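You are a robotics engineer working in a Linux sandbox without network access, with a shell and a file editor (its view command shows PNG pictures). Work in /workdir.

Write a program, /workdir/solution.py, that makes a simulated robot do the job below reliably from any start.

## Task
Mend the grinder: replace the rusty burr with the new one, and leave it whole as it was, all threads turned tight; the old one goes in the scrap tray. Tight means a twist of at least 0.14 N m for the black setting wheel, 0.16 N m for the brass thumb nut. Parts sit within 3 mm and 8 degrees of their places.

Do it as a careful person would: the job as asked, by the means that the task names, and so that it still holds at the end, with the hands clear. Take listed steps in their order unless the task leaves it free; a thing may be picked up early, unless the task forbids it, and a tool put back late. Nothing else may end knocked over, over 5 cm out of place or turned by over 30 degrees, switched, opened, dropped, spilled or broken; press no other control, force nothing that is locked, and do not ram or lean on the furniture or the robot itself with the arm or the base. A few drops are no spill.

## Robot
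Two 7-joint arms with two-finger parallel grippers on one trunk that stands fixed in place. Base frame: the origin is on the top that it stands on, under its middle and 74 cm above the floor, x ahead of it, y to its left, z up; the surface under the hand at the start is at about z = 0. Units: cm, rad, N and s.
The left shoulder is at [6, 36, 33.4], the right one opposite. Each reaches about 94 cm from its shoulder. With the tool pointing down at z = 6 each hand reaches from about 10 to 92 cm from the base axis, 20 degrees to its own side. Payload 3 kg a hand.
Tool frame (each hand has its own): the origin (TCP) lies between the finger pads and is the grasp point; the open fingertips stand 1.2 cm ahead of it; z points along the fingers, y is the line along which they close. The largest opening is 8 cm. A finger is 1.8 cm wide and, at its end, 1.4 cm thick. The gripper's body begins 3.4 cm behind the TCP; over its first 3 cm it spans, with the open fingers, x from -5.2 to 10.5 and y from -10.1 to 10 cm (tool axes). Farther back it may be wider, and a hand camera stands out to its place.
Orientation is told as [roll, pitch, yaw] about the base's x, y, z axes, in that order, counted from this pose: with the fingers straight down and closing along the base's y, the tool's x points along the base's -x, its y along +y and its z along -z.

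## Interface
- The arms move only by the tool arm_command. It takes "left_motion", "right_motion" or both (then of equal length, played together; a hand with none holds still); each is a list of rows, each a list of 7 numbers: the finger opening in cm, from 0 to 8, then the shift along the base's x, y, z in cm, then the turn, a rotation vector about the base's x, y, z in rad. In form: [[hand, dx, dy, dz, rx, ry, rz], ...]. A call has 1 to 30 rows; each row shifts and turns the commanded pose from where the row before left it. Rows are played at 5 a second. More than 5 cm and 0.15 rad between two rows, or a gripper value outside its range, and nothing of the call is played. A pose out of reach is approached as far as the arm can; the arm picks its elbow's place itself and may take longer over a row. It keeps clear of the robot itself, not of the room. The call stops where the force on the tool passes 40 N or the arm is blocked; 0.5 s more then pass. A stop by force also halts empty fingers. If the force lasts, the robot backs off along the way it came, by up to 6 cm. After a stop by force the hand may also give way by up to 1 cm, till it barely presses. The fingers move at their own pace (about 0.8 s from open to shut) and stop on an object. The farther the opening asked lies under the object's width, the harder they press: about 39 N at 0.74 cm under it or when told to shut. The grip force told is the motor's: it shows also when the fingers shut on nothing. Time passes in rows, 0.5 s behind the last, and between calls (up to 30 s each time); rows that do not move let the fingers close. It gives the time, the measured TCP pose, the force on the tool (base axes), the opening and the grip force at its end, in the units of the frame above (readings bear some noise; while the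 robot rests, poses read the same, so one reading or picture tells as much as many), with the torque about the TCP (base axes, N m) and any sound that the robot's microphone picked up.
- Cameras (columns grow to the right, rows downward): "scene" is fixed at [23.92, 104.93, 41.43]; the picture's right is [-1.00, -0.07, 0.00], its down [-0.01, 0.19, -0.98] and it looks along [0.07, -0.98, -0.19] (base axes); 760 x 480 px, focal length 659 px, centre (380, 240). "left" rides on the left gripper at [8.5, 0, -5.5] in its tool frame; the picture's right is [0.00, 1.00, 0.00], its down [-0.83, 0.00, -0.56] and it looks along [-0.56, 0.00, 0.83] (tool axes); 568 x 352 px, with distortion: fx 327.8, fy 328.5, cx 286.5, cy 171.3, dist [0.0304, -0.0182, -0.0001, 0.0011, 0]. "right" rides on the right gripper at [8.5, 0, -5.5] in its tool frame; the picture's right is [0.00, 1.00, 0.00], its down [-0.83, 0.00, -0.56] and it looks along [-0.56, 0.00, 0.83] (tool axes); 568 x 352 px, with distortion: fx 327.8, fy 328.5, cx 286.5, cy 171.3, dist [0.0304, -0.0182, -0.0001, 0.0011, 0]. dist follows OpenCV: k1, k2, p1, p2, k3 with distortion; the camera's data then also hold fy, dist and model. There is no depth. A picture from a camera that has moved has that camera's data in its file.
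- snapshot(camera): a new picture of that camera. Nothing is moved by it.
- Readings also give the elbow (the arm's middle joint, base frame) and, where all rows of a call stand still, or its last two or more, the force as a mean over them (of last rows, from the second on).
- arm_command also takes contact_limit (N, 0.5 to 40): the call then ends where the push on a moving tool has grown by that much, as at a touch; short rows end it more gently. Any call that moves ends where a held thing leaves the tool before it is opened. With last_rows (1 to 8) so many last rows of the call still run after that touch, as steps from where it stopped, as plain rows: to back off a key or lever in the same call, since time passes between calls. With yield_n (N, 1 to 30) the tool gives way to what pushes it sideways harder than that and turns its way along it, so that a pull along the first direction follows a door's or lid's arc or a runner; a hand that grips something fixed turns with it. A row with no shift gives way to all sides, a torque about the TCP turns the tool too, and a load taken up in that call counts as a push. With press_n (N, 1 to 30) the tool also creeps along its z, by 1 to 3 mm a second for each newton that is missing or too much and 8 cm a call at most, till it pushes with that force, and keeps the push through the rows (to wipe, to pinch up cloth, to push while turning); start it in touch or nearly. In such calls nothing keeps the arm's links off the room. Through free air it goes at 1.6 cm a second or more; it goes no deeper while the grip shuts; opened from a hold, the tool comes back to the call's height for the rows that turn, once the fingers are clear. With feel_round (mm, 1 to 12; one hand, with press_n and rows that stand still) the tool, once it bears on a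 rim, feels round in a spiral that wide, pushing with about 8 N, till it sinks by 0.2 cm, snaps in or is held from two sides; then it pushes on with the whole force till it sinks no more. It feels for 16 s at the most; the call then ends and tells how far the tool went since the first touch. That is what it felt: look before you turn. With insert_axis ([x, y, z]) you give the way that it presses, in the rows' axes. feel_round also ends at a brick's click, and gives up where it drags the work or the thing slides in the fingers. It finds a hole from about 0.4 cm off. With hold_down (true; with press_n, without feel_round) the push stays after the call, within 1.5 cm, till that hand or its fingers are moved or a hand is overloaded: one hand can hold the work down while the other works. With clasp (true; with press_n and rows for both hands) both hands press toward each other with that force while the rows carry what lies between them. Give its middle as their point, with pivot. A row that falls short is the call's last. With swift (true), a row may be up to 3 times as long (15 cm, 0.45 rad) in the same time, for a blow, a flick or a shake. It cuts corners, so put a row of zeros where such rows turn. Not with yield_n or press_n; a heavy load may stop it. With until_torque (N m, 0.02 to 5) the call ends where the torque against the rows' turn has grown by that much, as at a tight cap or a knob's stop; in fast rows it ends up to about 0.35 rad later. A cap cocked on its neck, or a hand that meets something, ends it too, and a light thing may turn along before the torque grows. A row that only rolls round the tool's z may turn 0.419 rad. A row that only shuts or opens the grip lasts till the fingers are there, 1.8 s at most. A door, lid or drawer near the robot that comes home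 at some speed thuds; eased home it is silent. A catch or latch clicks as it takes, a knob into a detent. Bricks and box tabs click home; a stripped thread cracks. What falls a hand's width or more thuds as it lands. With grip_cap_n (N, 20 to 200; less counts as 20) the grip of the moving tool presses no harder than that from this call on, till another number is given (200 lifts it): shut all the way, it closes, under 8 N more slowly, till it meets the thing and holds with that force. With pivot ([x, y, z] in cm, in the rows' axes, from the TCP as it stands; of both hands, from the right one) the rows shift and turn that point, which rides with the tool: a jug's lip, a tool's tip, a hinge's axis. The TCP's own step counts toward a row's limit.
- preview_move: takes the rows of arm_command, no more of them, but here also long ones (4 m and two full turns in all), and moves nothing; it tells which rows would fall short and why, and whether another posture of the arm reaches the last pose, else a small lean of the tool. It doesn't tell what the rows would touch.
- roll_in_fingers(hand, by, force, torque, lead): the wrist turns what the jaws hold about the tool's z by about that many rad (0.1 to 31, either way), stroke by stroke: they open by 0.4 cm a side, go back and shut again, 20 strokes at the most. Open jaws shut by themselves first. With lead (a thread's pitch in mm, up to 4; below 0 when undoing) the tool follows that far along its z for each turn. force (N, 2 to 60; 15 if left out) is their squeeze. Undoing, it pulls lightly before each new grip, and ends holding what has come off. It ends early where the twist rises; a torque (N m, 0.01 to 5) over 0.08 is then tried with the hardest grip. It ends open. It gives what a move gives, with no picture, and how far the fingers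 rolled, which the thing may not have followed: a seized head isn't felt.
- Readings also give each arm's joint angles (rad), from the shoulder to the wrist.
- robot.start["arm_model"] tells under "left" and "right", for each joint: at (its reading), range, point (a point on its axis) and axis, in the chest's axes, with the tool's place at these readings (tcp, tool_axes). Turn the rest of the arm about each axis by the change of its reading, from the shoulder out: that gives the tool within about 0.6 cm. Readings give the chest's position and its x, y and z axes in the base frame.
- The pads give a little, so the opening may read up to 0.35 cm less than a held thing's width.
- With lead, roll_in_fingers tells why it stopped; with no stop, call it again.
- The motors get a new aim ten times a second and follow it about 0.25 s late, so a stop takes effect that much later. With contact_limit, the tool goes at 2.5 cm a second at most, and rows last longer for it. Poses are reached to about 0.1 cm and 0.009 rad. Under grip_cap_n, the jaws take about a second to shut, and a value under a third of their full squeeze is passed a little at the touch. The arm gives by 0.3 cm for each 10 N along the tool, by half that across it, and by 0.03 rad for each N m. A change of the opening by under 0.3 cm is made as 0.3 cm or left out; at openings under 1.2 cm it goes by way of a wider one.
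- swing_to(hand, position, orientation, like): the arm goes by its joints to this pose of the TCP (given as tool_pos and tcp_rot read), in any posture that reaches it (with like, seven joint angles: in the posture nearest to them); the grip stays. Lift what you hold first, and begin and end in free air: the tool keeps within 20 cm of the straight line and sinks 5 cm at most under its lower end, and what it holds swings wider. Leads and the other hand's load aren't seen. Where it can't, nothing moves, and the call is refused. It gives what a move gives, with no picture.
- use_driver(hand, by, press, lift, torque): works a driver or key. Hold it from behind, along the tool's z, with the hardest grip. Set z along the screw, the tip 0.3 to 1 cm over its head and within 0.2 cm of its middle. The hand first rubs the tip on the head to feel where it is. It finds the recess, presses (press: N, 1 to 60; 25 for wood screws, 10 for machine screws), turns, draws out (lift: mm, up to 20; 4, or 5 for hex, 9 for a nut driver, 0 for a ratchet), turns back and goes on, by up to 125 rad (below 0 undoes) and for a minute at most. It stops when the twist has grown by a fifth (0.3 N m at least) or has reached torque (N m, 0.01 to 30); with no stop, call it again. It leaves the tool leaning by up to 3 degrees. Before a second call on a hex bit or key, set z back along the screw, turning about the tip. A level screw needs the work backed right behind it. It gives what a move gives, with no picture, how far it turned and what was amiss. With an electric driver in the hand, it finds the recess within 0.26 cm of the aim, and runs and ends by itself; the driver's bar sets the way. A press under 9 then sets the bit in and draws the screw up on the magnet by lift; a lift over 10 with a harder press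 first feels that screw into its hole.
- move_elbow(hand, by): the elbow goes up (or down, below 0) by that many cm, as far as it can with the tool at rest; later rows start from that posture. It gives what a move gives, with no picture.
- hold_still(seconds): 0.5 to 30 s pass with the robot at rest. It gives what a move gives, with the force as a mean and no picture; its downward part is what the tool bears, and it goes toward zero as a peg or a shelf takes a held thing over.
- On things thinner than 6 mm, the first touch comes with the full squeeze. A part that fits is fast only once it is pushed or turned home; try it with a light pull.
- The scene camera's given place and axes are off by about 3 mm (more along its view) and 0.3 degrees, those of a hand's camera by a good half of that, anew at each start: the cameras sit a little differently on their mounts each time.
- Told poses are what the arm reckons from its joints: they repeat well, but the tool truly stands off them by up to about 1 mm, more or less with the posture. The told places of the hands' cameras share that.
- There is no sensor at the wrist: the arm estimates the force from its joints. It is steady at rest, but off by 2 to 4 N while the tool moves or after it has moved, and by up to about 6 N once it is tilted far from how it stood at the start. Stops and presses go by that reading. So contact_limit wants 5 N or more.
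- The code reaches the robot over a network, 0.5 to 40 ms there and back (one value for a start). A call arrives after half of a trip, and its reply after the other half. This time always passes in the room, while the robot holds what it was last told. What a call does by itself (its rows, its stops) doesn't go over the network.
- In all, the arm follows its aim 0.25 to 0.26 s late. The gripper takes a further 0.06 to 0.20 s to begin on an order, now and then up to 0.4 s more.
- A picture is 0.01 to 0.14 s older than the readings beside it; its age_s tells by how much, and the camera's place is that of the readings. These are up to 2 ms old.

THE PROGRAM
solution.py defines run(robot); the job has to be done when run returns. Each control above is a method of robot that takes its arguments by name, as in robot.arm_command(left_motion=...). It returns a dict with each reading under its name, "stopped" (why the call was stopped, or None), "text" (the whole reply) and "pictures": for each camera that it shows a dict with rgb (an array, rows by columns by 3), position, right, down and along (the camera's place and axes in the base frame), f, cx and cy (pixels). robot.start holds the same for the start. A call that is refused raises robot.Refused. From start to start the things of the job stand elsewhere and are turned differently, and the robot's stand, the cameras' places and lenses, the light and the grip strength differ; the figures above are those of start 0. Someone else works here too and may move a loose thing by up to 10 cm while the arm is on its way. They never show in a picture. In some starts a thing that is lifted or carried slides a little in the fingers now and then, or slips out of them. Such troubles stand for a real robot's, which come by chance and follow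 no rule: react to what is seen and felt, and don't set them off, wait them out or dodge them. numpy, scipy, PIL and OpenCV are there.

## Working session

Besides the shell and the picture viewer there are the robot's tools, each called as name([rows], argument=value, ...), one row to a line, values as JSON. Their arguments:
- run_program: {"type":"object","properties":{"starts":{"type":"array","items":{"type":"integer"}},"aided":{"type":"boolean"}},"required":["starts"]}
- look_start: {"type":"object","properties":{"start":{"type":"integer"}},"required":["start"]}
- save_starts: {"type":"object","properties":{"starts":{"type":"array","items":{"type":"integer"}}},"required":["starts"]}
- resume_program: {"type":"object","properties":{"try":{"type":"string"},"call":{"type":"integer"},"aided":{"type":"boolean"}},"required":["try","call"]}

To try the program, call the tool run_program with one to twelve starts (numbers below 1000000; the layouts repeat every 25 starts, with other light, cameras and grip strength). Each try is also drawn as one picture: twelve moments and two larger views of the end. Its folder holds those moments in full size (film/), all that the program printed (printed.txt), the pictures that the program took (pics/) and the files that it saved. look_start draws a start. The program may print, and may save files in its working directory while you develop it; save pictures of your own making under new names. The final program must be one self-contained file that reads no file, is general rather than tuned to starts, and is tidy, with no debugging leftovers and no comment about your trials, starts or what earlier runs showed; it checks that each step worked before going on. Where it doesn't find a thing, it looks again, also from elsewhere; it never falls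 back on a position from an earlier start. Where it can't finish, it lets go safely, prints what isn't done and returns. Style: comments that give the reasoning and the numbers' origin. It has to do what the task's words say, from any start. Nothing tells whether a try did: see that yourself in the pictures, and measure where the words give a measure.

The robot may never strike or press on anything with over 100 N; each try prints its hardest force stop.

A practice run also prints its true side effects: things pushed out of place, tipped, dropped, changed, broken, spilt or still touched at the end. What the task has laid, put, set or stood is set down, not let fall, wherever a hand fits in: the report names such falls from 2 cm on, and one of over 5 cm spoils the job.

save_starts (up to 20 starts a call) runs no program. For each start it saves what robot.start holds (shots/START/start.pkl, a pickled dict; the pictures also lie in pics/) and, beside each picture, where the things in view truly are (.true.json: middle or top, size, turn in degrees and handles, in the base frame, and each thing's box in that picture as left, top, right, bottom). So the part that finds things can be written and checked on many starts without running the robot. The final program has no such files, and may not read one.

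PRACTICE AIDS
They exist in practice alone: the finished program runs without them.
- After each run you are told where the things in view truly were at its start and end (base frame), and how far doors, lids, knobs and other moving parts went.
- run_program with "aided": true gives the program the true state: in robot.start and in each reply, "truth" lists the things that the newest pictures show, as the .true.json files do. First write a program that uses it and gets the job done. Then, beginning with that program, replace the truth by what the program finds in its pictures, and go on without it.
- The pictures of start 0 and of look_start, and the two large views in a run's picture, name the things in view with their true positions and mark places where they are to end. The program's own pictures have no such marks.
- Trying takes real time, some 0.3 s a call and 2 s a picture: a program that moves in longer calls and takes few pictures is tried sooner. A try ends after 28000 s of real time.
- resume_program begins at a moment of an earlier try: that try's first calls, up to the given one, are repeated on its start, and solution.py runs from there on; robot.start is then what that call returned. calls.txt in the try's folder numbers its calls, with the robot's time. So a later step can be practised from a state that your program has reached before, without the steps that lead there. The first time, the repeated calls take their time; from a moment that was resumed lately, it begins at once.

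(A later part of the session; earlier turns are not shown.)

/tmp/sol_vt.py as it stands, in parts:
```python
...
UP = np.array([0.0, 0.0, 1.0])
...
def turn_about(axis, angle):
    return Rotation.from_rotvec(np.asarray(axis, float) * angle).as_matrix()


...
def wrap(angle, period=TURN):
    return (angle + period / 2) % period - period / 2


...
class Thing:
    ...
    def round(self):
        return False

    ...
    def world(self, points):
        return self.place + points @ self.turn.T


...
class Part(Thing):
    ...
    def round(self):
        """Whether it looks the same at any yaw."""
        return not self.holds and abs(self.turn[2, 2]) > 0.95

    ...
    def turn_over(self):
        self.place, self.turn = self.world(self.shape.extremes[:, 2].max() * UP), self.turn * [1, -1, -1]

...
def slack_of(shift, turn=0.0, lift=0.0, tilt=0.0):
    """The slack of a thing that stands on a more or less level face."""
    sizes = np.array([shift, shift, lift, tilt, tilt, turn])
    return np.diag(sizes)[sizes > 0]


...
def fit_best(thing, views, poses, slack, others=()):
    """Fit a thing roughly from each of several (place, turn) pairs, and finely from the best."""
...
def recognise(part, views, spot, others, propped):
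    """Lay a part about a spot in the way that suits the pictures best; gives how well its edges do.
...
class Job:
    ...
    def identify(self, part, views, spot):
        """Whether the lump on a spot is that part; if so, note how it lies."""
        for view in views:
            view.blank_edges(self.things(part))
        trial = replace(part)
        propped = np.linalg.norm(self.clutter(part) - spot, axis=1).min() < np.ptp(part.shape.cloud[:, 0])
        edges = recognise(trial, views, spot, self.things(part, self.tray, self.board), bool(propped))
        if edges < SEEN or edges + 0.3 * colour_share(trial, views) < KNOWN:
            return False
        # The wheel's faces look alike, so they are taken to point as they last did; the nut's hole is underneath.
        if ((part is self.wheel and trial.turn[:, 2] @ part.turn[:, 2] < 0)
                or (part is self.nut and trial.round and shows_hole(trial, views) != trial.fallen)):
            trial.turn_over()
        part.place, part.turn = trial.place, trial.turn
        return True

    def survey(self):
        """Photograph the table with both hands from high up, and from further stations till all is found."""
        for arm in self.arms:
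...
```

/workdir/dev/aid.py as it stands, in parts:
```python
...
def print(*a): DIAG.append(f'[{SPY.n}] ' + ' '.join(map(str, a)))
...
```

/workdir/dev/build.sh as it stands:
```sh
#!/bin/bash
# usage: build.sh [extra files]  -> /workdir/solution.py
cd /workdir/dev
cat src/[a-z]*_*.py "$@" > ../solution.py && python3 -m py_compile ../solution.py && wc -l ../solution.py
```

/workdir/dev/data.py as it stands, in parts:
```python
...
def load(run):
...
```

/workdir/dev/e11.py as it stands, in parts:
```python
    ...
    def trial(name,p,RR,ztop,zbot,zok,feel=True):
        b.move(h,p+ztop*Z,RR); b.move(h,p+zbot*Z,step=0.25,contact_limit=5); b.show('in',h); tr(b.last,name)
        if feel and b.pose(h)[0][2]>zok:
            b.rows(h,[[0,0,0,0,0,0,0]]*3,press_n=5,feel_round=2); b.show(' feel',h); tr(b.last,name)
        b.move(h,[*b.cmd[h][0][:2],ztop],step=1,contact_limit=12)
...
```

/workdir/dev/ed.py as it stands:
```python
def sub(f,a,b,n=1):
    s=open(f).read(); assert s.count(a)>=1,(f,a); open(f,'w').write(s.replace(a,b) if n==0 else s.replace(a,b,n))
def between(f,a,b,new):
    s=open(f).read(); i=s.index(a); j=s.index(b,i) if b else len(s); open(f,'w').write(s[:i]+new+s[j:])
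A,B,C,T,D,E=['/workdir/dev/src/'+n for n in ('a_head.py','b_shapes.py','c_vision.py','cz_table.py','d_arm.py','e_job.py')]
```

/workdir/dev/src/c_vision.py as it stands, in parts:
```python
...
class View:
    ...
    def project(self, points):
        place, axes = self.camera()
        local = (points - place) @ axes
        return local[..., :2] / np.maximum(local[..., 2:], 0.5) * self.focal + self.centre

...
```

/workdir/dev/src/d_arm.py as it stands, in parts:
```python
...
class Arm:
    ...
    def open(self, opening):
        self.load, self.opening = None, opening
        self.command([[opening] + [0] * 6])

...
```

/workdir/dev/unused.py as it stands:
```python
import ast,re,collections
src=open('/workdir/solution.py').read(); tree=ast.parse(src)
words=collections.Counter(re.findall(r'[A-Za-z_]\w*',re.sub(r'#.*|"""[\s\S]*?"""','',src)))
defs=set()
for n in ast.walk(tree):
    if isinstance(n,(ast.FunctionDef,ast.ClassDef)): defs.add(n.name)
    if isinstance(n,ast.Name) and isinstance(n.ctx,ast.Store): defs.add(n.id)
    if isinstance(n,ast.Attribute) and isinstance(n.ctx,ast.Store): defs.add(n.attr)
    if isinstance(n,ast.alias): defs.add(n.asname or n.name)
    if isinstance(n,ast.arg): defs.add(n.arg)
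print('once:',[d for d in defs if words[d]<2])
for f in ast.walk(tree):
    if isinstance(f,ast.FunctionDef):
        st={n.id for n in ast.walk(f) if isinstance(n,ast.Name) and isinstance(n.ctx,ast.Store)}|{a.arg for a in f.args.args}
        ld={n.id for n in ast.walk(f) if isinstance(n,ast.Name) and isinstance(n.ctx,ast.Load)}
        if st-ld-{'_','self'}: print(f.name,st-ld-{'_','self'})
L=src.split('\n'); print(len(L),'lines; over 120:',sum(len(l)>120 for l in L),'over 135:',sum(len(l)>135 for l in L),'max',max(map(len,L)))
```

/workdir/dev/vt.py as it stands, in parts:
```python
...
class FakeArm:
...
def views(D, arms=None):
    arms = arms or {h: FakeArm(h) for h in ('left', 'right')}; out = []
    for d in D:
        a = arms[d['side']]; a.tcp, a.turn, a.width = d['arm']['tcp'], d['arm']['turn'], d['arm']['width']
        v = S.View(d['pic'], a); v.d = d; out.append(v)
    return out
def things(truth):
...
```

run_program(starts=[90,97,98,88,80,72], aided=true)

```text
start 90: the program ran to its end; ended at 703 s after 522 calls; force stops 0; side effects: none; picture: runs/035_start90/film.png
truly, at the start (base frame, cm): grinder body middle [23.3, -18.3, 8.3], turned -50.0 degrees; new burr middle [12.4, 1.8, 1.9], turned -148.0 degrees; brass hopper middle [23.3, -18.3, 10.0], turned -50.0 degrees; crank middle [25.7, -21.1, 16.3], turned -50.0 degrees; black setting wheel middle [23.3, -18.3, 13.7], turned -50.0 degrees; brass thumb nut middle [23.3, -18.3, 16.4], turned -50.0 degrees; scrap top [53.5, -34.2, 0.4], turned -47.0 degrees; coffee maker brew button middle [59.0, 20.1, 37.2], slid to -0.0 (shut 0.0, open 0.3); coffee maker water tank middle [66.3, 17.1, 27.7], turned -135.0 degrees; capsule coffee maker socket switch middle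 [81.7, 10.7, 30.9], turned to 9.0 degrees (shut -9.0, open 9.0); capsule coffee maker middle [59.4, 24.0, 28.5], turned -135.0 degrees; capsule coffee maker plug middle [83.0, 13.1, 27.5], turned -135.0 degrees; capsule coffee maker cord middle [78.0, 12.9, 18.9]; coffee maker lid middle [54.3, 29.1, 39.9], turned to -0.0 degrees (shut 0.0, open 85.0); spice grinder leaflet middle [48.3, 1.7, 13.3], turned -41.0 degrees; scrap tray middle [53.5, -34.2, 1.1], turned -47.0 degrees
truly, at the end (base frame, cm): grinder body middle [23.3, -18.3, 8.3], turned -50.0 degrees; new burr middle [23.3, -18.4, 9.0], turned -149.0 degrees; brass hopper middle [23.3, -18.4, 10.0], turned -49.0 degrees; crank middle [25.6, -21.1, 16.3], turned -51.0 degrees; black setting wheel middle [23.3, -18.3, 13.7], turned -162.0 degrees; brass thumb nut middle [23.3, -18.3, 16.4], turned -27.0 degrees; rusty burr middle [53.0, -33.9, 1.7], turned -53.0 degrees; scrap top [53.5, -34.2, 0.4], turned -47.0 degrees; spares board middle [15.1, 3.2, 0.5], turned -33.0 degrees; spice grinder leaflet middle [48.3, 1.7, 13.3], turned -41.0 degrees
truly, parts that move: coffee maker brew button slides from 0 (shut) to 3 (open) mm: -0 at the start, -0 to -0 on the way, -0 at the end; capsule coffee maker socket switch turns from -9 (shut) to 9 (open) degrees: 9 at the start, 9 to 9 on the way, 9 at the end; coffee maker lid turns from 0 (shut) to 85 (open) degrees: -0 at the start, -0 to -0 on the way, -0 at the end
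DONE cpu 41

start 97: the program ran to its end; ended at 822 s after 598 calls; force stops 0; side effects: none; picture: runs/035_start97/film.png
truly, at the start (base frame, cm): grinder body middle [22.4, -13.6, 8.3], turned -44.0 degrees; new burr middle [14.7, 5.6, 1.9], turned -124.0 degrees; brass hopper middle [22.4, -13.6, 10.0], turned -44.0 degrees; crank middle [25.0, -16.1, 16.3], turned -44.0 degrees; black setting wheel middle [22.4, -13.6, 13.7], turned -44.0 degrees; brass thumb nut middle [22.4, -13.6, 16.4], turned -44.0 degrees; scrap top [53.4, -34.1, 0.4], turned -43.0 degrees; spice grinder leaflet middle [50.0, -1.4, 13.3], turned -40.0 degrees; coffee maker water tank middle [66.3, 17.1, 27.7], turned -135.0 degrees; capsule coffee maker middle [59.4, 24.0, 28.5], turned -135.0 degrees; coffee maker lid middle [54.3, 29.1, 39.9], turned to -0.0 degrees (shut 0.0, open 85.0); capsule coffee maker socket switch middle [81.7, 10.8, 30.9], turned to 9.0 degrees (shut -9.0, open 9.0); capsule coffee maker cord middle [78.0, 12.9, 18.9]; capsule coffee maker plug middle [83.0, 13.1, 27.5], turned -135.0 degrees
truly, at the end (base frame, cm): grinder body middle [22.4, -13.6, 8.3], turned -44.0 degrees; new burr middle [22.4, -13.6, 9.0], turned -124.0 degrees; brass hopper middle [22.4, -13.5, 10.0], turned 136.0 degrees; crank middle [25.0, -16.2, 16.3], turned -45.0 degrees; black setting wheel middle [22.4, -13.6, 13.7], turned 153.0 degrees; brass thumb nut middle [22.4, -13.6, 16.4], turned -25.0 degrees; rusty burr middle [53.1, -34.4, 1.7], turned -27.0 degrees; scrap top [53.4, -34.1, 0.4], turned -43.0 degrees; spice grinder leaflet middle [50.0, -1.4, 13.3], turned -40.0 degrees; spares board middle [11.5, 5.0, 0.5], turned -35.0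 degrees; scrap tray middle [53.4, -34.1, 1.1], turned -43.0 degrees
truly, parts that move: coffee maker lid turns from 0 (shut) to 85 (open) degrees: -0 at the start, -0 to -0 on the way, -0 at the end; capsule coffee maker socket switch turns from -9 (shut) to 9 (open) degrees: 9 at the start, 9 to 9 on the way, 9 at the end
DONE cpu 64

start 98: the program ran to its end; ended at 687 s after 508 calls; force stops 0; side effects: none; picture: runs/035_start98/film.png
truly, at the start (base frame, cm): grinder body middle [19.4, -9.3, 8.3], turned -28.0 degrees; new burr middle [13.4, 4.2, 1.9], turned -71.0 degrees; brass hopper middle [19.4, -9.3, 10.0], turned -28.0 degrees; crank middle [22.7, -11.0, 16.3], turned -28.0 degrees; black setting wheel middle [19.4, -9.3, 13.7], turned -28.0 degrees; brass thumb nut middle [19.4, -9.3, 16.4], turned -28.0 degrees; rusty burr middle [19.4, -9.3, 9.0], turned -28.0 degrees; scrap top [52.9, -27.0, 0.4], turned -51.0 degrees; coffee maker water tank middle [66.3, 24.2, 27.7], turned -135.0 degrees; capsule coffee maker middle [59.4, 31.1, 28.5], turned -135.0 degrees; spice grinder leaflet middle [52.6, 3.1, 13.3], turned -37.0 degrees; capsule coffee maker cord middle [78.0, 20.0, 18.9]
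truly, at the end (base frame, cm): grinder body middle [19.4, -9.3, 8.3], turned -28.0 degrees; new burr middle [19.4, -9.2, 9.0], turned -101.0 degrees; brass hopper middle [19.4, -9.2, 10.0], turned 152.0 degrees; crank middle [22.6, -11.1, 16.3], turned -30.0 degrees; black setting wheel middle [19.4, -9.3, 13.7], turned 130.0 degrees; brass thumb nut middle [19.4, -9.3, 16.4], turned -12.0 degrees; rusty burr middle [52.7, -26.8, 1.7], turned -142.0 degrees; scrap top [52.9, -27.0, 0.4], turned -51.0 degrees; spares board middle [12.3, 6.7, 0.5], turned -63.0 degrees; spice grinder leaflet middle [52.6, 3.1, 13.3], turned -37.0 degrees
DONE cpu 62

start 88: the program ran to its end; ended at 921 s after 639 calls; force stops 0; side effects: none; picture: runs/035_start88/film.png
truly, at the start (base frame, cm): grinder body middle [13.2, 16.3, 8.3], turned -138.0 degrees; new burr middle [36.5, 33.0, 1.9], turned 69.0 degrees; brass hopper middle [13.2, 16.3, 10.0], turned -138.0 degrees; crank middle [10.5, 13.9, 16.3], turned -138.0 degrees; black setting wheel middle [13.2, 16.3, 13.7], turned -138.0 degrees; brass thumb nut middle [13.2, 16.3, 16.4], turned -138.0 degrees; rusty burr middle [13.2, 16.3, 9.0], turned -138.0 degrees; scrap top [33.5, -21.4, 0.4], turned -87.0 degrees; coffee maker water tank middle [79.0, 5.2, 27.7], turned 180.0 degrees; capsule coffee maker socket switch middle [85.4, -10.2, 30.9], turned to 9.0 degrees (shut -9.0, open 9.0); coffee maker lid middle [79.0, 22.1, 39.9], turned to -0.0 degrees (shut 0.0, open 85.0); capsule coffee maker middle [79.0, 15.0, 28.5], turned 180.0 degrees; capsule coffee maker plug middle [88.0, -9.4, 27.5], turned 180.0 degrees; capsule coffee maker cord middle [84.3, -6.0, 18.9]; spice grinder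 leaflet middle [56.4, 5.7, 13.3], turned -90.0 degrees; spares board middle [33.9, 32.7, 0.5], turned -104.0 degrees
truly, at the end (base frame, cm): grinder body middle [13.2, 16.3, 8.3], turned -138.0 degrees; new burr middle [13.2, 16.3, 9.0], turned 100.0 degrees; brass hopper middle [13.2, 16.3, 10.0], turned -45.0 degrees; crank middle [10.5, 13.9, 16.3], turned -139.0 degrees; black setting wheel middle [13.2, 16.3, 13.7], turned 98.0 degrees; brass thumb nut middle [13.2, 16.3, 16.4], turned -98.0 degrees; spares board middle [33.9, 32.7, 0.5], turned -104.0 degrees; spice grinder leaflet middle [56.4, 5.7, 13.3], turned -90.0 degrees
truly, parts that move: capsule coffee maker socket switch turns from -9 (shut) to 9 (open) degrees: 9 at the start, 9 to 9 on the way, 9 at the end; coffee maker lid turns from 0 (shut) to 85 (open) degrees: -0 at the start, -0 to -0 on the way, -0 at the end
DONE cpu 186

start 80: the program ran to its end; ended at 631 s after 483 calls; force stops 0; side effects: none; picture: runs/035_start80/film.png
truly, at the start (base frame, cm): grinder body middle [11.9, 15.6, 8.3], turned -116.0 degrees; new burr middle [31.6, 32.9, 1.9], turned 3.0 degrees; brass hopper middle [11.9, 15.6, 10.0], turned -116.0 degrees; crank middle [10.4, 12.3, 16.3], turned -116.0 degrees; brass thumb nut middle [11.9, 15.6, 16.4], turned -116.0 degrees; scrap top [31.9, -22.7, 0.4], turned -89.0 degrees; coffee maker water tank middle [79.0, 5.2, 27.7], turned 180.0 degrees; coffee maker lid middle [79.0, 22.1, 39.9], turned to -0.0 degrees (shut 0.0, open 85.0); capsule coffee maker middle [79.0, 15.0, 28.5], turned 180.0 degrees; spice grinder leaflet middle [55.0, 3.0, 13.3], turned -89.0 degrees; spares board middle [29.4, 32.7, 0.5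], turned -124.0 degrees; capsule coffee maker plug middle [88.0, -9.4, 27.5], turned 180.0 degrees; capsule coffee maker cord middle [84.3, -6.0, 18.9]; mild coffee capsule middle [75.6, 40.4, 18.8], turned 179.0 degrees; mild coffee capsule middle [75.7, 44.2, 18.8], turned 179.0 degrees; dark coffee capsule middle [79.5, 40.5, 18.8], turned 180.0 degrees
truly, at the end (base frame, cm): grinder body middle [12.0, 15.6, 8.3], turned -116.0 degrees; new burr middle [12.0, 15.6, 9.0], turned 3.0 degrees; brass hopper middle [12.0, 15.6, 10.0], turned -116.0 degrees; crank middle [10.4, 12.3, 16.3], turned -116.0 degrees; black setting wheel middle [12.0, 15.6, 13.7], turned 102.0 degrees; brass thumb nut middle [12.0, 15.6, 16.4], turned -90.0 degrees; rusty burr middle [31.4, -22.6, 1.7], turned -149.0 degrees; scrap top [31.9, -22.7, 0.4], turned -89.0 degrees; spares board middle [29.4, 32.7, 0.5], turned -124.0 degrees; spice grinder leaflet middle [55.0, 3.0, 13.3], turned -89.0 degrees
truly, parts that move: coffee maker lid turns from 0 (shut) to 85 (open) degrees: -0 at the start, -0 to -0 on the way, -0 at the end
DONE cpu 37

start 72: the program ran to its end; ended at 692 s after 505 calls; force stops 0; side effects: none; picture: runs/035_start72/film.png
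truly, at the start (base frame, cm): grinder body middle [22.4, -13.6, 8.3], turned -44.0 degrees; brass hopper middle [22.4, -13.6, 10.0], turned -44.0 degrees; crank middle [25.0, -16.2, 16.3], turned -44.0 degrees; black setting wheel middle [22.4, -13.6, 13.7], turned -44.0 degrees; brass thumb nut middle [22.4, -13.6, 16.4], turned -44.0 degrees; scrap top [53.4, -34.1, 0.4], turned -43.0 degrees; coffee maker brew button middle [59.0, 20.1, 37.2], slid to -0.0 (shut 0.0, open 0.3); spice grinder leaflet middle [50.0, -1.5, 13.3], turned -40.0 degrees; coffee maker water tank middle [66.3, 17.1, 27.7], turned -135.0 degrees; coffee maker power button middle [63.3, 24.4, 37.2], slid to -0.0 (shut 0.0, open 0.3); capsule coffee maker middle [59.4, 24.0, 28.5], turned -135.0 degrees; coffee maker lid middle [54.3, 29.1, 39.9], turned to -0.0 degrees (shut 0.0, open 85.0); capsule coffee maker cord middle [78.0, 12.9, 18.9]; capsule coffee maker plug middle [83.0, 13.1, 27.5], turned -135.0 degrees; scrap tray middle [53.4, -34.1, 1.1], turned -43.0 degrees
truly, at the end (base frame, cm): grinder body middle [22.4, -13.7, 8.3], turned -44.0 degrees; new burr middle [22.4, -13.7, 9.0], turned -125.0 degrees; brass hopper middle [22.4, -13.7, 10.0], turned -44.0 degrees; crank middle [24.9, -16.3, 16.3], turned -46.0 degrees; black setting wheel middle [22.4, -13.7, 13.7], turned 163.0 degrees; brass thumb nut middle [22.4, -13.7, 16.4], turned 19.0 degrees; rusty burr middle [53.2, -34.7, 1.7], turned -27.0 degrees; scrap top [53.4, -34.1, 0.4], turned -43.0 degrees; spares board middle [11.5, 5.0, 0.5], turned -35.0 degrees; spice grinder leaflet middle [50.0, -1.5, 13.3], turned -40.0 degrees
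truly, parts that move: coffee maker brew button slides from 0 (shut) to 3 (open) mm: -0 at the start, -0 to -0 on the way, -0 at the end; coffee maker power button slides from 0 (shut) to 3 (open) mm: -0 at the start, -0 to -0 on the way, -0 at the end; coffee maker lid turns from 0 (shut) to 85 (open) degrees: -0 at the start, -0 to -0 on the way, -0 at the end
DONE cpu 43
```

```bash
cd /workdir; for s in 90 97 98 88 80 72; do echo "== $s"; grep -v -E "preview| ok t=" runs/035_start$s/diag.txt | cut -c1-200; done
```

```text
== 90
   stop 249 put on the new burr stopped in row 2 (right hand): it sank and bears again, or is held from two sides; the com
[382] The setting wheel is tight, at 0.29 N m.
   stop 411 put on the crank stopped in row 2 (left hand): it sank and bears again, or is held from two sides; the comm
[512] The thumb nut is tight, at 0.36 N m.
[522] DONE cpu 41
== 97
   low 279 see hopper 0.11
[279] Trying again: the hopper is not where it was.
   recognise 296 hopper q 0.92 views 2 at [  4.6 -19.5   3.5] tilt 0 yaw 76; true [4.6, -19.5, 2.9] 0 -104.0 edges 0.65
[463] The setting wheel is tight, at 0.36 N m.
[588] The thumb nut is tight, at 0.54 N m.
[598] DONE cpu 64
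== 98
[250] Trying again: the fingers met something on their way to the hopper.
   recognise 267 hopper q 0.88 views 2 at [ 16.2 -22.    3.5] tilt 0 yaw 105; true [16.2, -22.0, 2.9] 0 -75.0 edges 0.61
[375] The setting wheel is tight, at 0.36 N m.
[498] The thumb nut is tight, at 0.35 N m.
[508] DONE cpu 62
== 88
   stop 238 put on the new burr stopped in row 2 (right hand): it sank and bears again, or is held from two sides; the com
   stop 258 put on the hopper stopped in row 8 (right hand): the held thing left the tool; the commanded pose is now the
[258] Trying again: the hopper slipped out of the fingers.
   low 261 is_on_shaft hopper 0.19
   recognise 273 hopper q 0.76 views 2 at [ 10.2 -14.8   2.8] tilt 83 yaw -110; true [10.3, -14.3, 2.7] 83 -17.0 edges 0.47
   low 293 see hopper 0.44
   stop 303 put on the hopper stopped in row 6 (left hand): the held thing left the tool; the commanded pose is now the 
[303] Trying again: the hopper slipped out of the fingers.
   recognise 317 hopper q 0.86 views 2 at [ 13.4 -15.5   3. ] tilt 83 yaw -134; true [13.7, -15.1, 2.7] 83 -40.0 edges 0.59
[354] Trying again: the hopper needs a fresh look.
   recognise 368 hopper q 0.81 views 2 at [30.1 -5.8  2.8] tilt 83 yaw 13; true [29.6, -6.0, 2.7] 83 108.0 edges 0.54
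[388] Trying again: the hopper needs a fresh look.
   recognise 402 hopper q 0.79 views 2 at [27.2 22.4  3.5] tilt 0 yaw -159; true [27.1, 22.3, 2.9] 0 -75.0 edges 0.52
[517] The setting wheel is tight, at 0.32 N m.
[629] The thumb nut is tight, at 0.44 N m.
[639] DONE cpu 186
== 80
[352] The setting wheel is tight, at 0.45 N m.
[473] The thumb nut is tight, at 0.39 N m.
[483] DONE cpu 37
== 72
[380] The setting wheel is tight, at 0.38 N m.
   stop 411 put on the crank stopped in row 2 (left hand): it sank and bears again, or is held from two sides; the comm
[495] The thumb nut is tight, at 0.35 N m.
[505] DONE cpu 43
```

```bash
cd /workdir; python3 - <<'EOF'
import pickle,glob
for f in sorted(glob.glob('runs/035*/log.pkl')):
    L=pickle.load(open(f,'rb')); last=None; out=[]
    for e in L:
        for t in e['reply'].get('truth',[]):
            if 'hopper' in t['name'] and t['centre'][2]<3.5:
                k=(round(t['centre'][0]),round(t['centre'][1]),t['yaw'],t['tilt'])
                if k!=last: out.append((e['n'],*k)); last=k
    print(f[5:16],out[:14])
EOF
sed -n '/^def recognise/,/^def /p' dev/src/c_vision.py; sed -n '/^def fit_best/,/^def find/p' dev/src/c_vision.py; ls runs/035_start88/pics | awk -F_ '$1>385&&$1<425' | grep png | xargs
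```

```text
035_start72 [(182, 10, -18, -115.0, 0)]
035_start80 [(183, 28, 20, -155.0, 0)]
035_start88 [(183, 28, 22, 160.0, 0), (258, 36, 19, 116.0, 84), (259, 36, -6, -130.0, 83), (260, 26, -14, 30.0, 83), (262, 20, -16, -175.0, 83), (263, 14, -15, -19.0, 83), (264, 10, -14, -17.0, 83), (303, 14, -15, -40.0, 83), (343, 14, -15, -41.0, 83), (353, 30, -6, 108.0, 83), (386, 27, 22, -75.0, 2), (387, 27, 22, -75.0, 0)]
035_start90 [(181, 39, -12, -30.0, 0), (279, 39, -12, -31.0, 1)]
035_start97 [(183, 10, -18, -105.0, 0), (276, 9, -18, -104.0, 1), (277, 5, -20, -104.0, 0), (335, 21, 1, -51.0, 0)]
035_start98 [(183, 21, -24, -75.0, 0), (250, 16, -22, -75.0, 0)]
def recognise(part, views, spot, others, propped):
    """Lay a part about a spot in the way that suits the pictures best; gives how well its edges do.

    If it may be propped on something, it is also tried at the tilts between those in which it can rest.
    """
    middle = (part.shape.corners[0].min(0) + part.shape.corners[-1].max(0)) / 2
    points = [middle] if len(part.shape.corners) < 3 else [0.6 * UP, *part.handles]  # the crank's hub or its knob
    slack = slack_of(0.25 * part.width + 0.4, 0.25)
    resting = slack_of(0.3, 0.15, 0.05, 0.04 * (part.shape is CRANK)), 0.0
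    leaning = slack_of(0.4, 0.15, 0.4, 0.3), 0.08  # its slack, and the handicap for being free to suit any picture better
    ways = [(rest, [resting] + propped * [leaning]) for rest in part.rests]
    ways += propped * [(turn_about([0, 1, 0], tilt), [leaning]) for tilt in np.radians([30, 60, 120, 150])
                       if np.cos(tilt) > min(rest[2, 2] for rest in part.rests)]
    trials = []
    for rest, freedoms in ways:
        poses = []
        for turn in level_turns(TURN, TURN / 16) if part.holds or abs(rest[2, 2]) < 0.9 else [np.eye(3)]:
            for point in points:
                part.lay(point, spot, turn @ rest)
                poses.append((fit(part, views, slack, others, rough=True), part.place, part.turn))
        for (_, part.place, part.turn), (freedom, handicap) in itertools.product(sorted(poses, key=lambda pose: -pose[0])[:2 + 2 * propped], freedoms):
            quality = fit(part, views, freedom, others) - handicap
            trials.append((quality - 0.03 * part.fallen, part.place, part.turn))  # in doubt, it stands upright
    quality, part.place, part.turn = max(trials, key=lambda trial: trial[0])
    return quality


def grid(middle, reach, step, z=0.0):
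def fit_best(thing, views, poses, slack, others=()):
    """Fit a thing roughly from each of several (place, turn) pairs, and finely from the best."""
    trials = []
    for thing.place, thing.turn in poses:
        trials.append((fit(thing, views, slack, others, rough=True), thing.place, thing.turn))
    _, thing.place, thing.turn = max(trials, key=lambda trial: trial[0])
    return fit(thing, views, slack / 2, others)


def find(thing, views, places, turns, others=()):
403_right.png 408_right.png 412_right.png 418_right.png
```

```bash
cd /workdir; sed -n '1,/^def fit_best/p' dev/src/c_vision.py; cat > dev/t_hop.py <<'EOF'
import sys; sys.path.insert(0,'/workdir/dev')
from vt import *
D=load('/workdir/runs/035_start88'); ims=[]
for d in D:
    if 386<d['n']<425:
        v=views([d])[0]; v.arm.mount=d['arm']['mount'] if hasattr(v,'arm') else 0
        T=things(d['truth']); h=T['hopper']; print(d['n'],d['why'][-3:],np.degrees(h.yaw))
        c=v.project(h.world(np.array([0,0,5.]))).astype(int); im=np.pad(d['pic']['rgb'],((100,100),(100,100),(0,0)))[c[1]:c[1]+200,c[0]:c[0]+200]
        if im.shape[:2]==(200,200): ims.append(cv2.resize(im,None,fx=1.5,fy=1.5))
cv2.imwrite('/workdir/v/hop.png',np.vstack([np.hstack((ims+[0*ims[0]]*8)[k:k+4]) for k in (0,4)])[...,::-1])
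EOF
python3 dev/t_hop.py
```

```text
# ------------------------------------------------------------------------------------------------
# Seeing
# ------------------------------------------------------------------------------------------------

COLOURS = ('wood', 'brass', 'rust', 'blue', 'grey', 'dark', 'glare')
WOOD_TINT = np.array([0.32, 0.43])  # log(red / green) and log(green / blue) of the table in white light


def finger(side, width):
    """One finger in the tool's axes, drawn a little stout, as it only serves to hide things."""
    loops = [(1.05, -0.1, 1.55, 1.3), (1.05, -0.1, 1.75, -1.0), (1.3, 0.0, 3.2, -3.4)]
    return [np.array([(x * half, side * (width / 2 + y), z) for x, y in ((-1, y0), (1, y0), (1, y1), (-1, y1))])
            for half, y0, y1, z in loops]


def sample(image, pixels):
    """The image between its pixels; zero outside it."""
    flat = np.zeros(((pixels[..., 0].size // 1000 + 1) * 1000, 2), np.float32)  # OpenCV wants short rows
    flat[:pixels[..., 0].size] = pixels.reshape(-1, 2)
    values = cv2.remap(image, flat.reshape(-1, 1000, 2), None, cv2.INTER_LINEAR)
    return values.reshape(len(flat), *image.shape[2:])[:pixels[..., 0].size].reshape(pixels.shape[:-1] + image.shape[2:])


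class View:
    """A picture from a hand's camera, freed of the lens's distortion and sorted into colours and edges."""

    def __init__(self, picture, arm):
        self.focal = np.array([picture['f'], picture.get('fy', picture['f'])])
        self.centre = np.array([picture['cx'], picture['cy']])
        self.told = np.array(picture['position']), np.array([picture[axis] for axis in ('right', 'down', 'along')]).T
        self.mount = arm.mount
        width = arm.reading('width')
        self.fingers = Thing('fingers', Shape([finger(-1, width), finger(1, width)]), arm.tcp, arm.turn)
        lens = np.array([[self.focal[0], 0, self.centre[0]], [0, self.focal[1], self.centre[1]], [0, 0, 1]])
        maps = cv2.initUndistortRectifyMap(lens, np.array(picture.get('dist', [0.0] * 5)), None, lens,
                                           picture['rgb'].shape[1::-1], cv2.CV_32FC1)
        self.rgb = cv2.remap(picture['rgb'].astype(np.float32), *maps, cv2.INTER_LINEAR, borderMode=cv2.BORDER_REPLICATE)
        self.clear = 1 - self.cover([self.fingers])
        self.clear[:3] = self.clear[-3:] = self.clear[:, :3] = self.clear[:, -3:] = 0
        self.sort_colours(arm)
        self.find_edges()

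    def sort_colours(self, arm):
        rgb = cv2.GaussianBlur(self.rgb, (0, 0), 1.0)
        tint = -np.diff(np.log(rgb + 6), axis=2)  # the 6 keeps the grain of dark spots out of it
        woody = (np.abs(tint - WOOD_TINT) < [0.2, 0.3]).all(2) & (self.clear > 0)
        if arm.cast is None:  # the first picture is mostly of the table, and gives the camera's cast
            arm.cast = np.median(tint[woody], axis=0) - WOOD_TINT
        warm, yellow = np.moveaxis(tint - arm.cast, 2, 0)
        light = rgb[..., 1] / (np.median(rgb[woody][:, 1]) if woody.sum() > 2000 else 140)
        glare = rgb.min(2) > 215
        brass = (yellow > 0.85) | ((yellow > 0.5) & (yellow > 3 * warm))
        rust = (warm > 0.33) & (warm > np.minimum(yellow + 0.09, 0.52)) & ~brass
        blue = (warm < -0.17) & (yellow < -0.12)
        grey = (np.abs(warm) < 0.15) & (np.abs(yellow) < 0.2) & ~blue
        dark = (grey & (light < 0.85)) | ((light < 0.25) & ~brass & ~rust & (yellow < 0.3))
        wood = (warm > 0.12) & (yellow > 0.12) & ~(brass | rust | grey | dark)
        masks = (wood, brass, rust, blue, grey | dark, dark, glare)
        self.colours = {name: mask * self.clear for name, mask in zip(COLOURS, masks)}

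    def find_edges(self):
        """The colour gradients' products, in shares of the local brightness, so that shade does no harm."""
        rgb = cv2.GaussianBlur(self.rgb, (0, 0), 0.8)
        level = cv2.GaussianBlur(self.rgb.mean(2), (0, 0), 7) + 25
        across, down = (cv2.Scharr(rgb, -1, *way, scale=1 / 32) / level[..., None] for way in ((1, 0), (0, 1)))
        self.gradients = np.dstack([(across ** 2).mean(2), (across * down).mean(2), (down ** 2).mean(2)])

    def camera(self):
        """The camera's place and axes, with what has been learnt about its mount."""
        place, axes = self.told
        return place + axes @ self.mount[:3], axes @ turn_about(self.mount[3:], 1)

    def project(self, points):
        place, axes = self.camera()
        local = (points - place) @ axes
        return local[..., :2] / np.maximum(local[..., 2:], 0.5) * self.focal + self.centre

    def hull(self, corners):
        return corners[cv2.convexHull(self.project(corners).astype(np.float32), returnPoints=False)[:, 0]]

    def cover(self, things, margin=0):
        """The part of the picture that the things take up."""
        mask = np.zeros(self.rgb.shape[:2], np.uint8)
        for thing in things:
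            for corners in thing.shape.corners:
                cv2.fillConvexPoly(mask, np.round(self.project(self.hull(thing.world(corners)))).astype(np.int32), 1)
        return cv2.dilate(mask, np.ones((2 * margin + 1,) * 2, np.uint8)).astype(np.float32)

    def hidden(self, points, things):
        """Whether the ray to each point runs through one of the things, by more than a graze."""
        eye = self.camera()[0]
        hidden = np.zeros(len(points), bool)
        for thing in things:
            start, rays = (eye - thing.place) @ thing.turn, (points - eye) @ thing.turn
            for faces in thing.shape.faces:
                outside, slopes = faces[:, :3] @ start + faces[:, 3] + 0.03, rays @ faces[:, :3].T + 1e-9
                crossings = -outside / slopes
                entry = np.where(slopes < 0, crossings, 0).max(1)
                hidden |= entry < np.where(slopes > 0, crossings, 1).min(1).clip(max=1)
        return hidden

    def outline(self, thing, others):
        """Points, 3 pixels apart, on the edges that a thing should show here, and the edges' normals."""
        loops = [self.hull(thing.world(corners)) for corners in thing.shape.corners]
        if abs(unit(self.camera()[0] - thing.place) @ thing.turn[:, 2]) > 0.25:  # rims do not show edge on
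            loops += [thing.world(rim) for rim in thing.shape.rims]
        points, runs = map(np.vstack, zip(*(along_loop(loop, 3, self.project(loop)) for loop in loops)))
        pixels = self.project(points)
        normals = (self.project(points + 1e-3 * runs) - pixels) @ [[0, -1], [1, 0]]
        shown = np.flatnonzero(sample(self.clear, pixels) > 0.99)
        shown = shown[~self.hidden(points[shown], [thing, *others])]
        return points[shown], normals[shown] / np.linalg.norm(normals[shown], axis=1, keepdims=True)

    def blank_edges(self, things):
        """Leave out the edges that known things show, lest they be taken for those of another."""
        for pixel in self.project(np.vstack([self.outline(thing, things)[0] for thing in things])):
            cv2.circle(self.clear, np.round(pixel).astype(int).tolist(), 4, 0, -1)

    def edge_strength(self, pixels, normals):
        """From 0 to 1, how sharply the picture changes along the normals and not across them."""
        xx, xy, yy = np.moveaxis(sample(self.gradients, pixels), -1, 0)
        x, y = np.moveaxis(normals, -1, 0)
        lengthwise = xx * x * x + 2 * xy * x * y + yy * y * y
        excess = np.sqrt(np.abs(lengthwise)) - np.sqrt(np.abs(xx + yy - lengthwise))
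        excess = np.maximum(excess, 0) * sample(self.clear, pixels)
        return excess / (excess + 0.03)  # the wood's grain stays under 0.015, a part's edge is over 0.04


def colour_scores(shape, views, places, turn, others=()):
    """How well the pictures' colours suit a shape at each of the places; what others cover does not count."""
    clears = [view.clear * (1 - view.cover(others, 2)) for view in views]
    scores = 0.0
    for colour, weight, points in shape.marks:
        found = seen = 0.0
        for view, clear in zip(views, clears):
            pixels = view.project(places[:, None] + points @ turn.T)
            found = found + sample(view.colours[colour] * clear, pixels).mean(1)
            seen = seen + sample(clear, pixels).mean(1)
        scores = scores + weight * found / (seen + 0.2)  # so that a glimpse counts for less than a full view
    return scores


def peaks(scores, places, count, spacing):
    """The indices of the best places that lie at least so far apart."""
    scores, best = scores.copy(), []
    while len(best) < count and scores.max() > -np.inf:
        best.append(np.argmax(scores))
        scores[np.hypot(*(places[:, :2] - places[best[-1], :2]).T) < spacing] = -np.inf
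    return best


def slack_of(shift, turn=0.0, lift=0.0, tilt=0.0):
    """The slack of a thing that stands on a more or less level face."""
    sizes = np.array([shift, shift, lift, tilt, tilt, turn])
    return np.diag(sizes)[sizes > 0]


def fit(thing, views, slack, others=(), learn_mount=False, rough=False):
    """Move a thing till its edges lie on those of the pictures; gives how well they do, from 0 to 1.

    slack has a row (shift, turn) for each way in which the thing may be off, sized by how far.
    With learn_mount, the camera's place on its hand is set right along with it.
    """
    mount, free = views[0].mount, len(slack)
    if learn_mount:  # the task gives about 2 mm and 0.2 degrees
        slack = block_diag(slack, np.diag([0.2] * 3 + [0.004] * 3))
    start = thing.place, thing.turn, mount.copy()

    def put(amounts):
        change = amounts @ slack
        thing.place, thing.turn = start[0] + change[:3], turn_about(change[3:6], 1) @ start[1]
        if learn_mount:
            mount[:] = start[2] + change[6:]

    amounts, quality = np.zeros(len(slack)), 0.0
    dice = np.random.default_rng(0)
    for spread in (1.0,) if rough else (1.0, 0.25, 0.0, 0.0):
        outlines = [(view, *view.outline(thing, others)) for view in views]
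        outlines = [(view, (points - thing.place) @ thing.turn, normals) for view, points, normals in outlines if len(points)]
        if sum(len(points) for _, points, _ in outlines) < 12:
            return 0.0

        # How far each edge point moves along its normal for each way of being off ...
        def offsets(amounts):
            put(amounts)
            return np.concatenate([(view.project(thing.world(points)) * normals).sum(1) for view, points, normals in outlines])
        moves = np.column_stack([offsets(amounts + 0.01 * way) for way in np.eye(len(slack))])
        moves = 100 * (moves - offsets(amounts)[:, None])
        # ... and the picture's edges along that normal, in steps of half a pixel.
        reach = min(spread * np.abs(moves).sum(1).max(), 40) + 5
        steps = np.arange(-2 * int(reach), 2 * int(reach) + 1) / 2
        edges = np.vstack([view.edge_strength(view.project(thing.world(points))[:, None] + steps[:, None] * normals[:, None], normals[:, None])
                           for view, points, normals in outlines])
        rows = np.arange(len(edges))
        at = lambda table, shifts: table[rows, np.clip(np.round(2 * (shifts - steps[0])).astype(int), 0, len(steps) - 1)]

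        change = np.zeros(len(slack))
        if spread:  # try many poses at once, as the nearest edge need not be the right one
            trials = np.zeros((2000, len(slack)))
            trials[1:, :free] = dice.uniform(-spread, spread, (1999, free))
            scores = at(ndimage.gaussian_filter1d(edges, 2.0), trials @ moves.T).mean(1)
            change = trials[np.argmax(scores - 0.02 * ((amounts + trials) ** 2).sum(1))]
        for _ in range(8):  # each point is drawn toward the strong edges within a pixel or two of it
            pull = edges ** 4 * np.exp(-0.5 * ((steps - (moves @ change)[:, None]) / 1.3) ** 2)
            mass = pull.sum(1) + 1e-9
            weighted = moves.T * (mass / (mass + 0.2))
            change = np.linalg.solve(weighted @ moves + 4 * np.eye(len(slack)), weighted @ (pull @ steps / mass) - 4 * amounts)
        amounts = amounts + change
        put(amounts)
        quality = at(edges, moves @ change).sum() / (len(edges) + 5)
    return quality


def fit_best(thing, views, poses, slack, others=()):Traceback (most recent call last):
  File "/workdir/dev/t_hop.py", line 6, in <module>
    v=views([d])[0]; v.arm.mount=d['arm']['mount'] if hasattr(v,'arm') else 0
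                     ^^^^^
AttributeError: 'View' object has no attribute 'arm'
```

View /workdir/v/hop.png

```text
The path /workdir/v/hop.png does not exist. Please provide a valid path.
```

```bash
cd /workdir; sed -i "s/; v.arm.mount=.*//" dev/t_hop.py; python3 dev/t_hop.py
```

```text
394 ['look_at', '<genexpr>', 'look'] -75.0
398 ['look_at', '<genexpr>', 'look'] -75.0
402 ['look_at', '<genexpr>', 'look'] -75.0
408 ['reach_for', 'see', 'look'] -75.0
411 ['reach_for', 'see', 'look'] -75.0
421 ['line_up', 'see_load', 'look'] -46.99999999999999
423 ['line_up', 'see_load', 'look'] -45.00000000000001
```

View /workdir/v/hop.png

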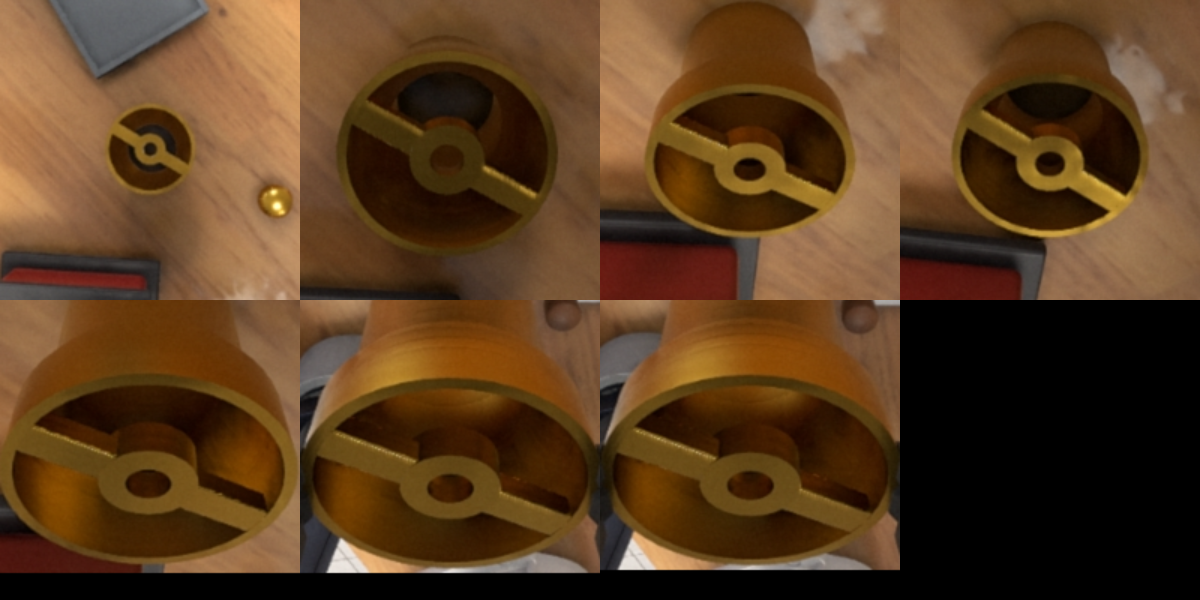

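```bash
cd /workdir; cat > /tmp/e3.py <<'EOF'
import sys; sys.path.insert(0,'dev')
from ed import *
sub(E,"""            trial.turn_over()
        part.place, part.turn = trial.place, trial.turn
""","""            trial.turn_over()
        if part is self.hopper and not trial.fallen:  # only its bridge shows its yaw, and that looks alike from both ends
            spins = [(trial.place, turn_about(UP, part.yaw + angle)) for angle in np.linspace(-1.5, 1.5, 21)]
            fit_best(trial, views, spins, slack_of(0.02, 0.1))
        part.place, part.turn = trial.place, trial.turn
""")
EOF
python3 /tmp/e3.py; cat > dev/t_hop.py <<'EOF'
import sys,re; sys.path.insert(0,'/workdir/dev')
from vt import *
for f in sorted(glob.glob('/workdir/runs/02[5-9]*/diag.txt')+glob.glob('/workdir/runs/03*/diag.txt')):
    for m in re.finditer(r'recognise (\d+) hopper q .* at \[(.*?)\] tilt 0 yaw (\S+); true \[.*?\] 0 (\S+)',open(f).read()):
        n=int(m[1]); D=[d for d in load(f[:-9]) if d['n']<=n][-2:]; arms={h:FakeArm(h) for h in ('left','right')}; arms[D[0]['side']].mount=D[0]['arm']['mount']
        V=views(D,arms); T=things(D[-1]['truth']); h=T['hopper']; true=h.yaw; out=[]
        S.recognise(h,V,h.place*[1,1,0]+[.3,-.2,0],[],False); p=h.place; y0=h.yaw
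        for last in (0,.4,-.9,1.4):
            S.fit_best(h,V,[(p,S.turn_about(S.UP,true+last+a)) for a in np.linspace(-1.5,1.5,21)],S.slack_of(.02,.1)); out.append(round(np.degrees(S.wrap(h.yaw-true))))
        print(f[14:-9],n,'was off',round(np.degrees(S.wrap(np.radians(float(m[3]))-true))),'now',out)
EOF
python3 dev/t_hop.py
```

```text
027_start53 313 was off 0 now [0, 0, 0, 0]
028_start43 334 was off 0 now [0, 0, 0, 0]
028_start43 443 was off 0 now [0, 0, 0, 0]
031_start107 282 was off 1 now [1, 1, 1, 1]
031_start108 329 was off -180 now [0, 0, 0, 0]
031_start108 432 was off -1 now [0, 0, 0, 0]
035_start88 402 was off -84 now [0, 0, 0, 0]
035_start97 296 was off -180 now [0, 0, 0, 0]
035_start98 267 was off -180 now [0, 0, 0, 0]
```

```bash
cd /workdir; dev/build.sh; cp solution.py /tmp/clean_036.py; rm -rf /tmp/src_036; cp -r dev/src /tmp/src_036; python3 dev/unused.py; grep -n -i -E "truth|pickle|open\(['\"]|start [0-9]|trial run|debug" solution.py | head
```

```text
1909 ../solution.py
once: ['run']
1910 lines; over 120: 38 over 135: 4 max 151
```

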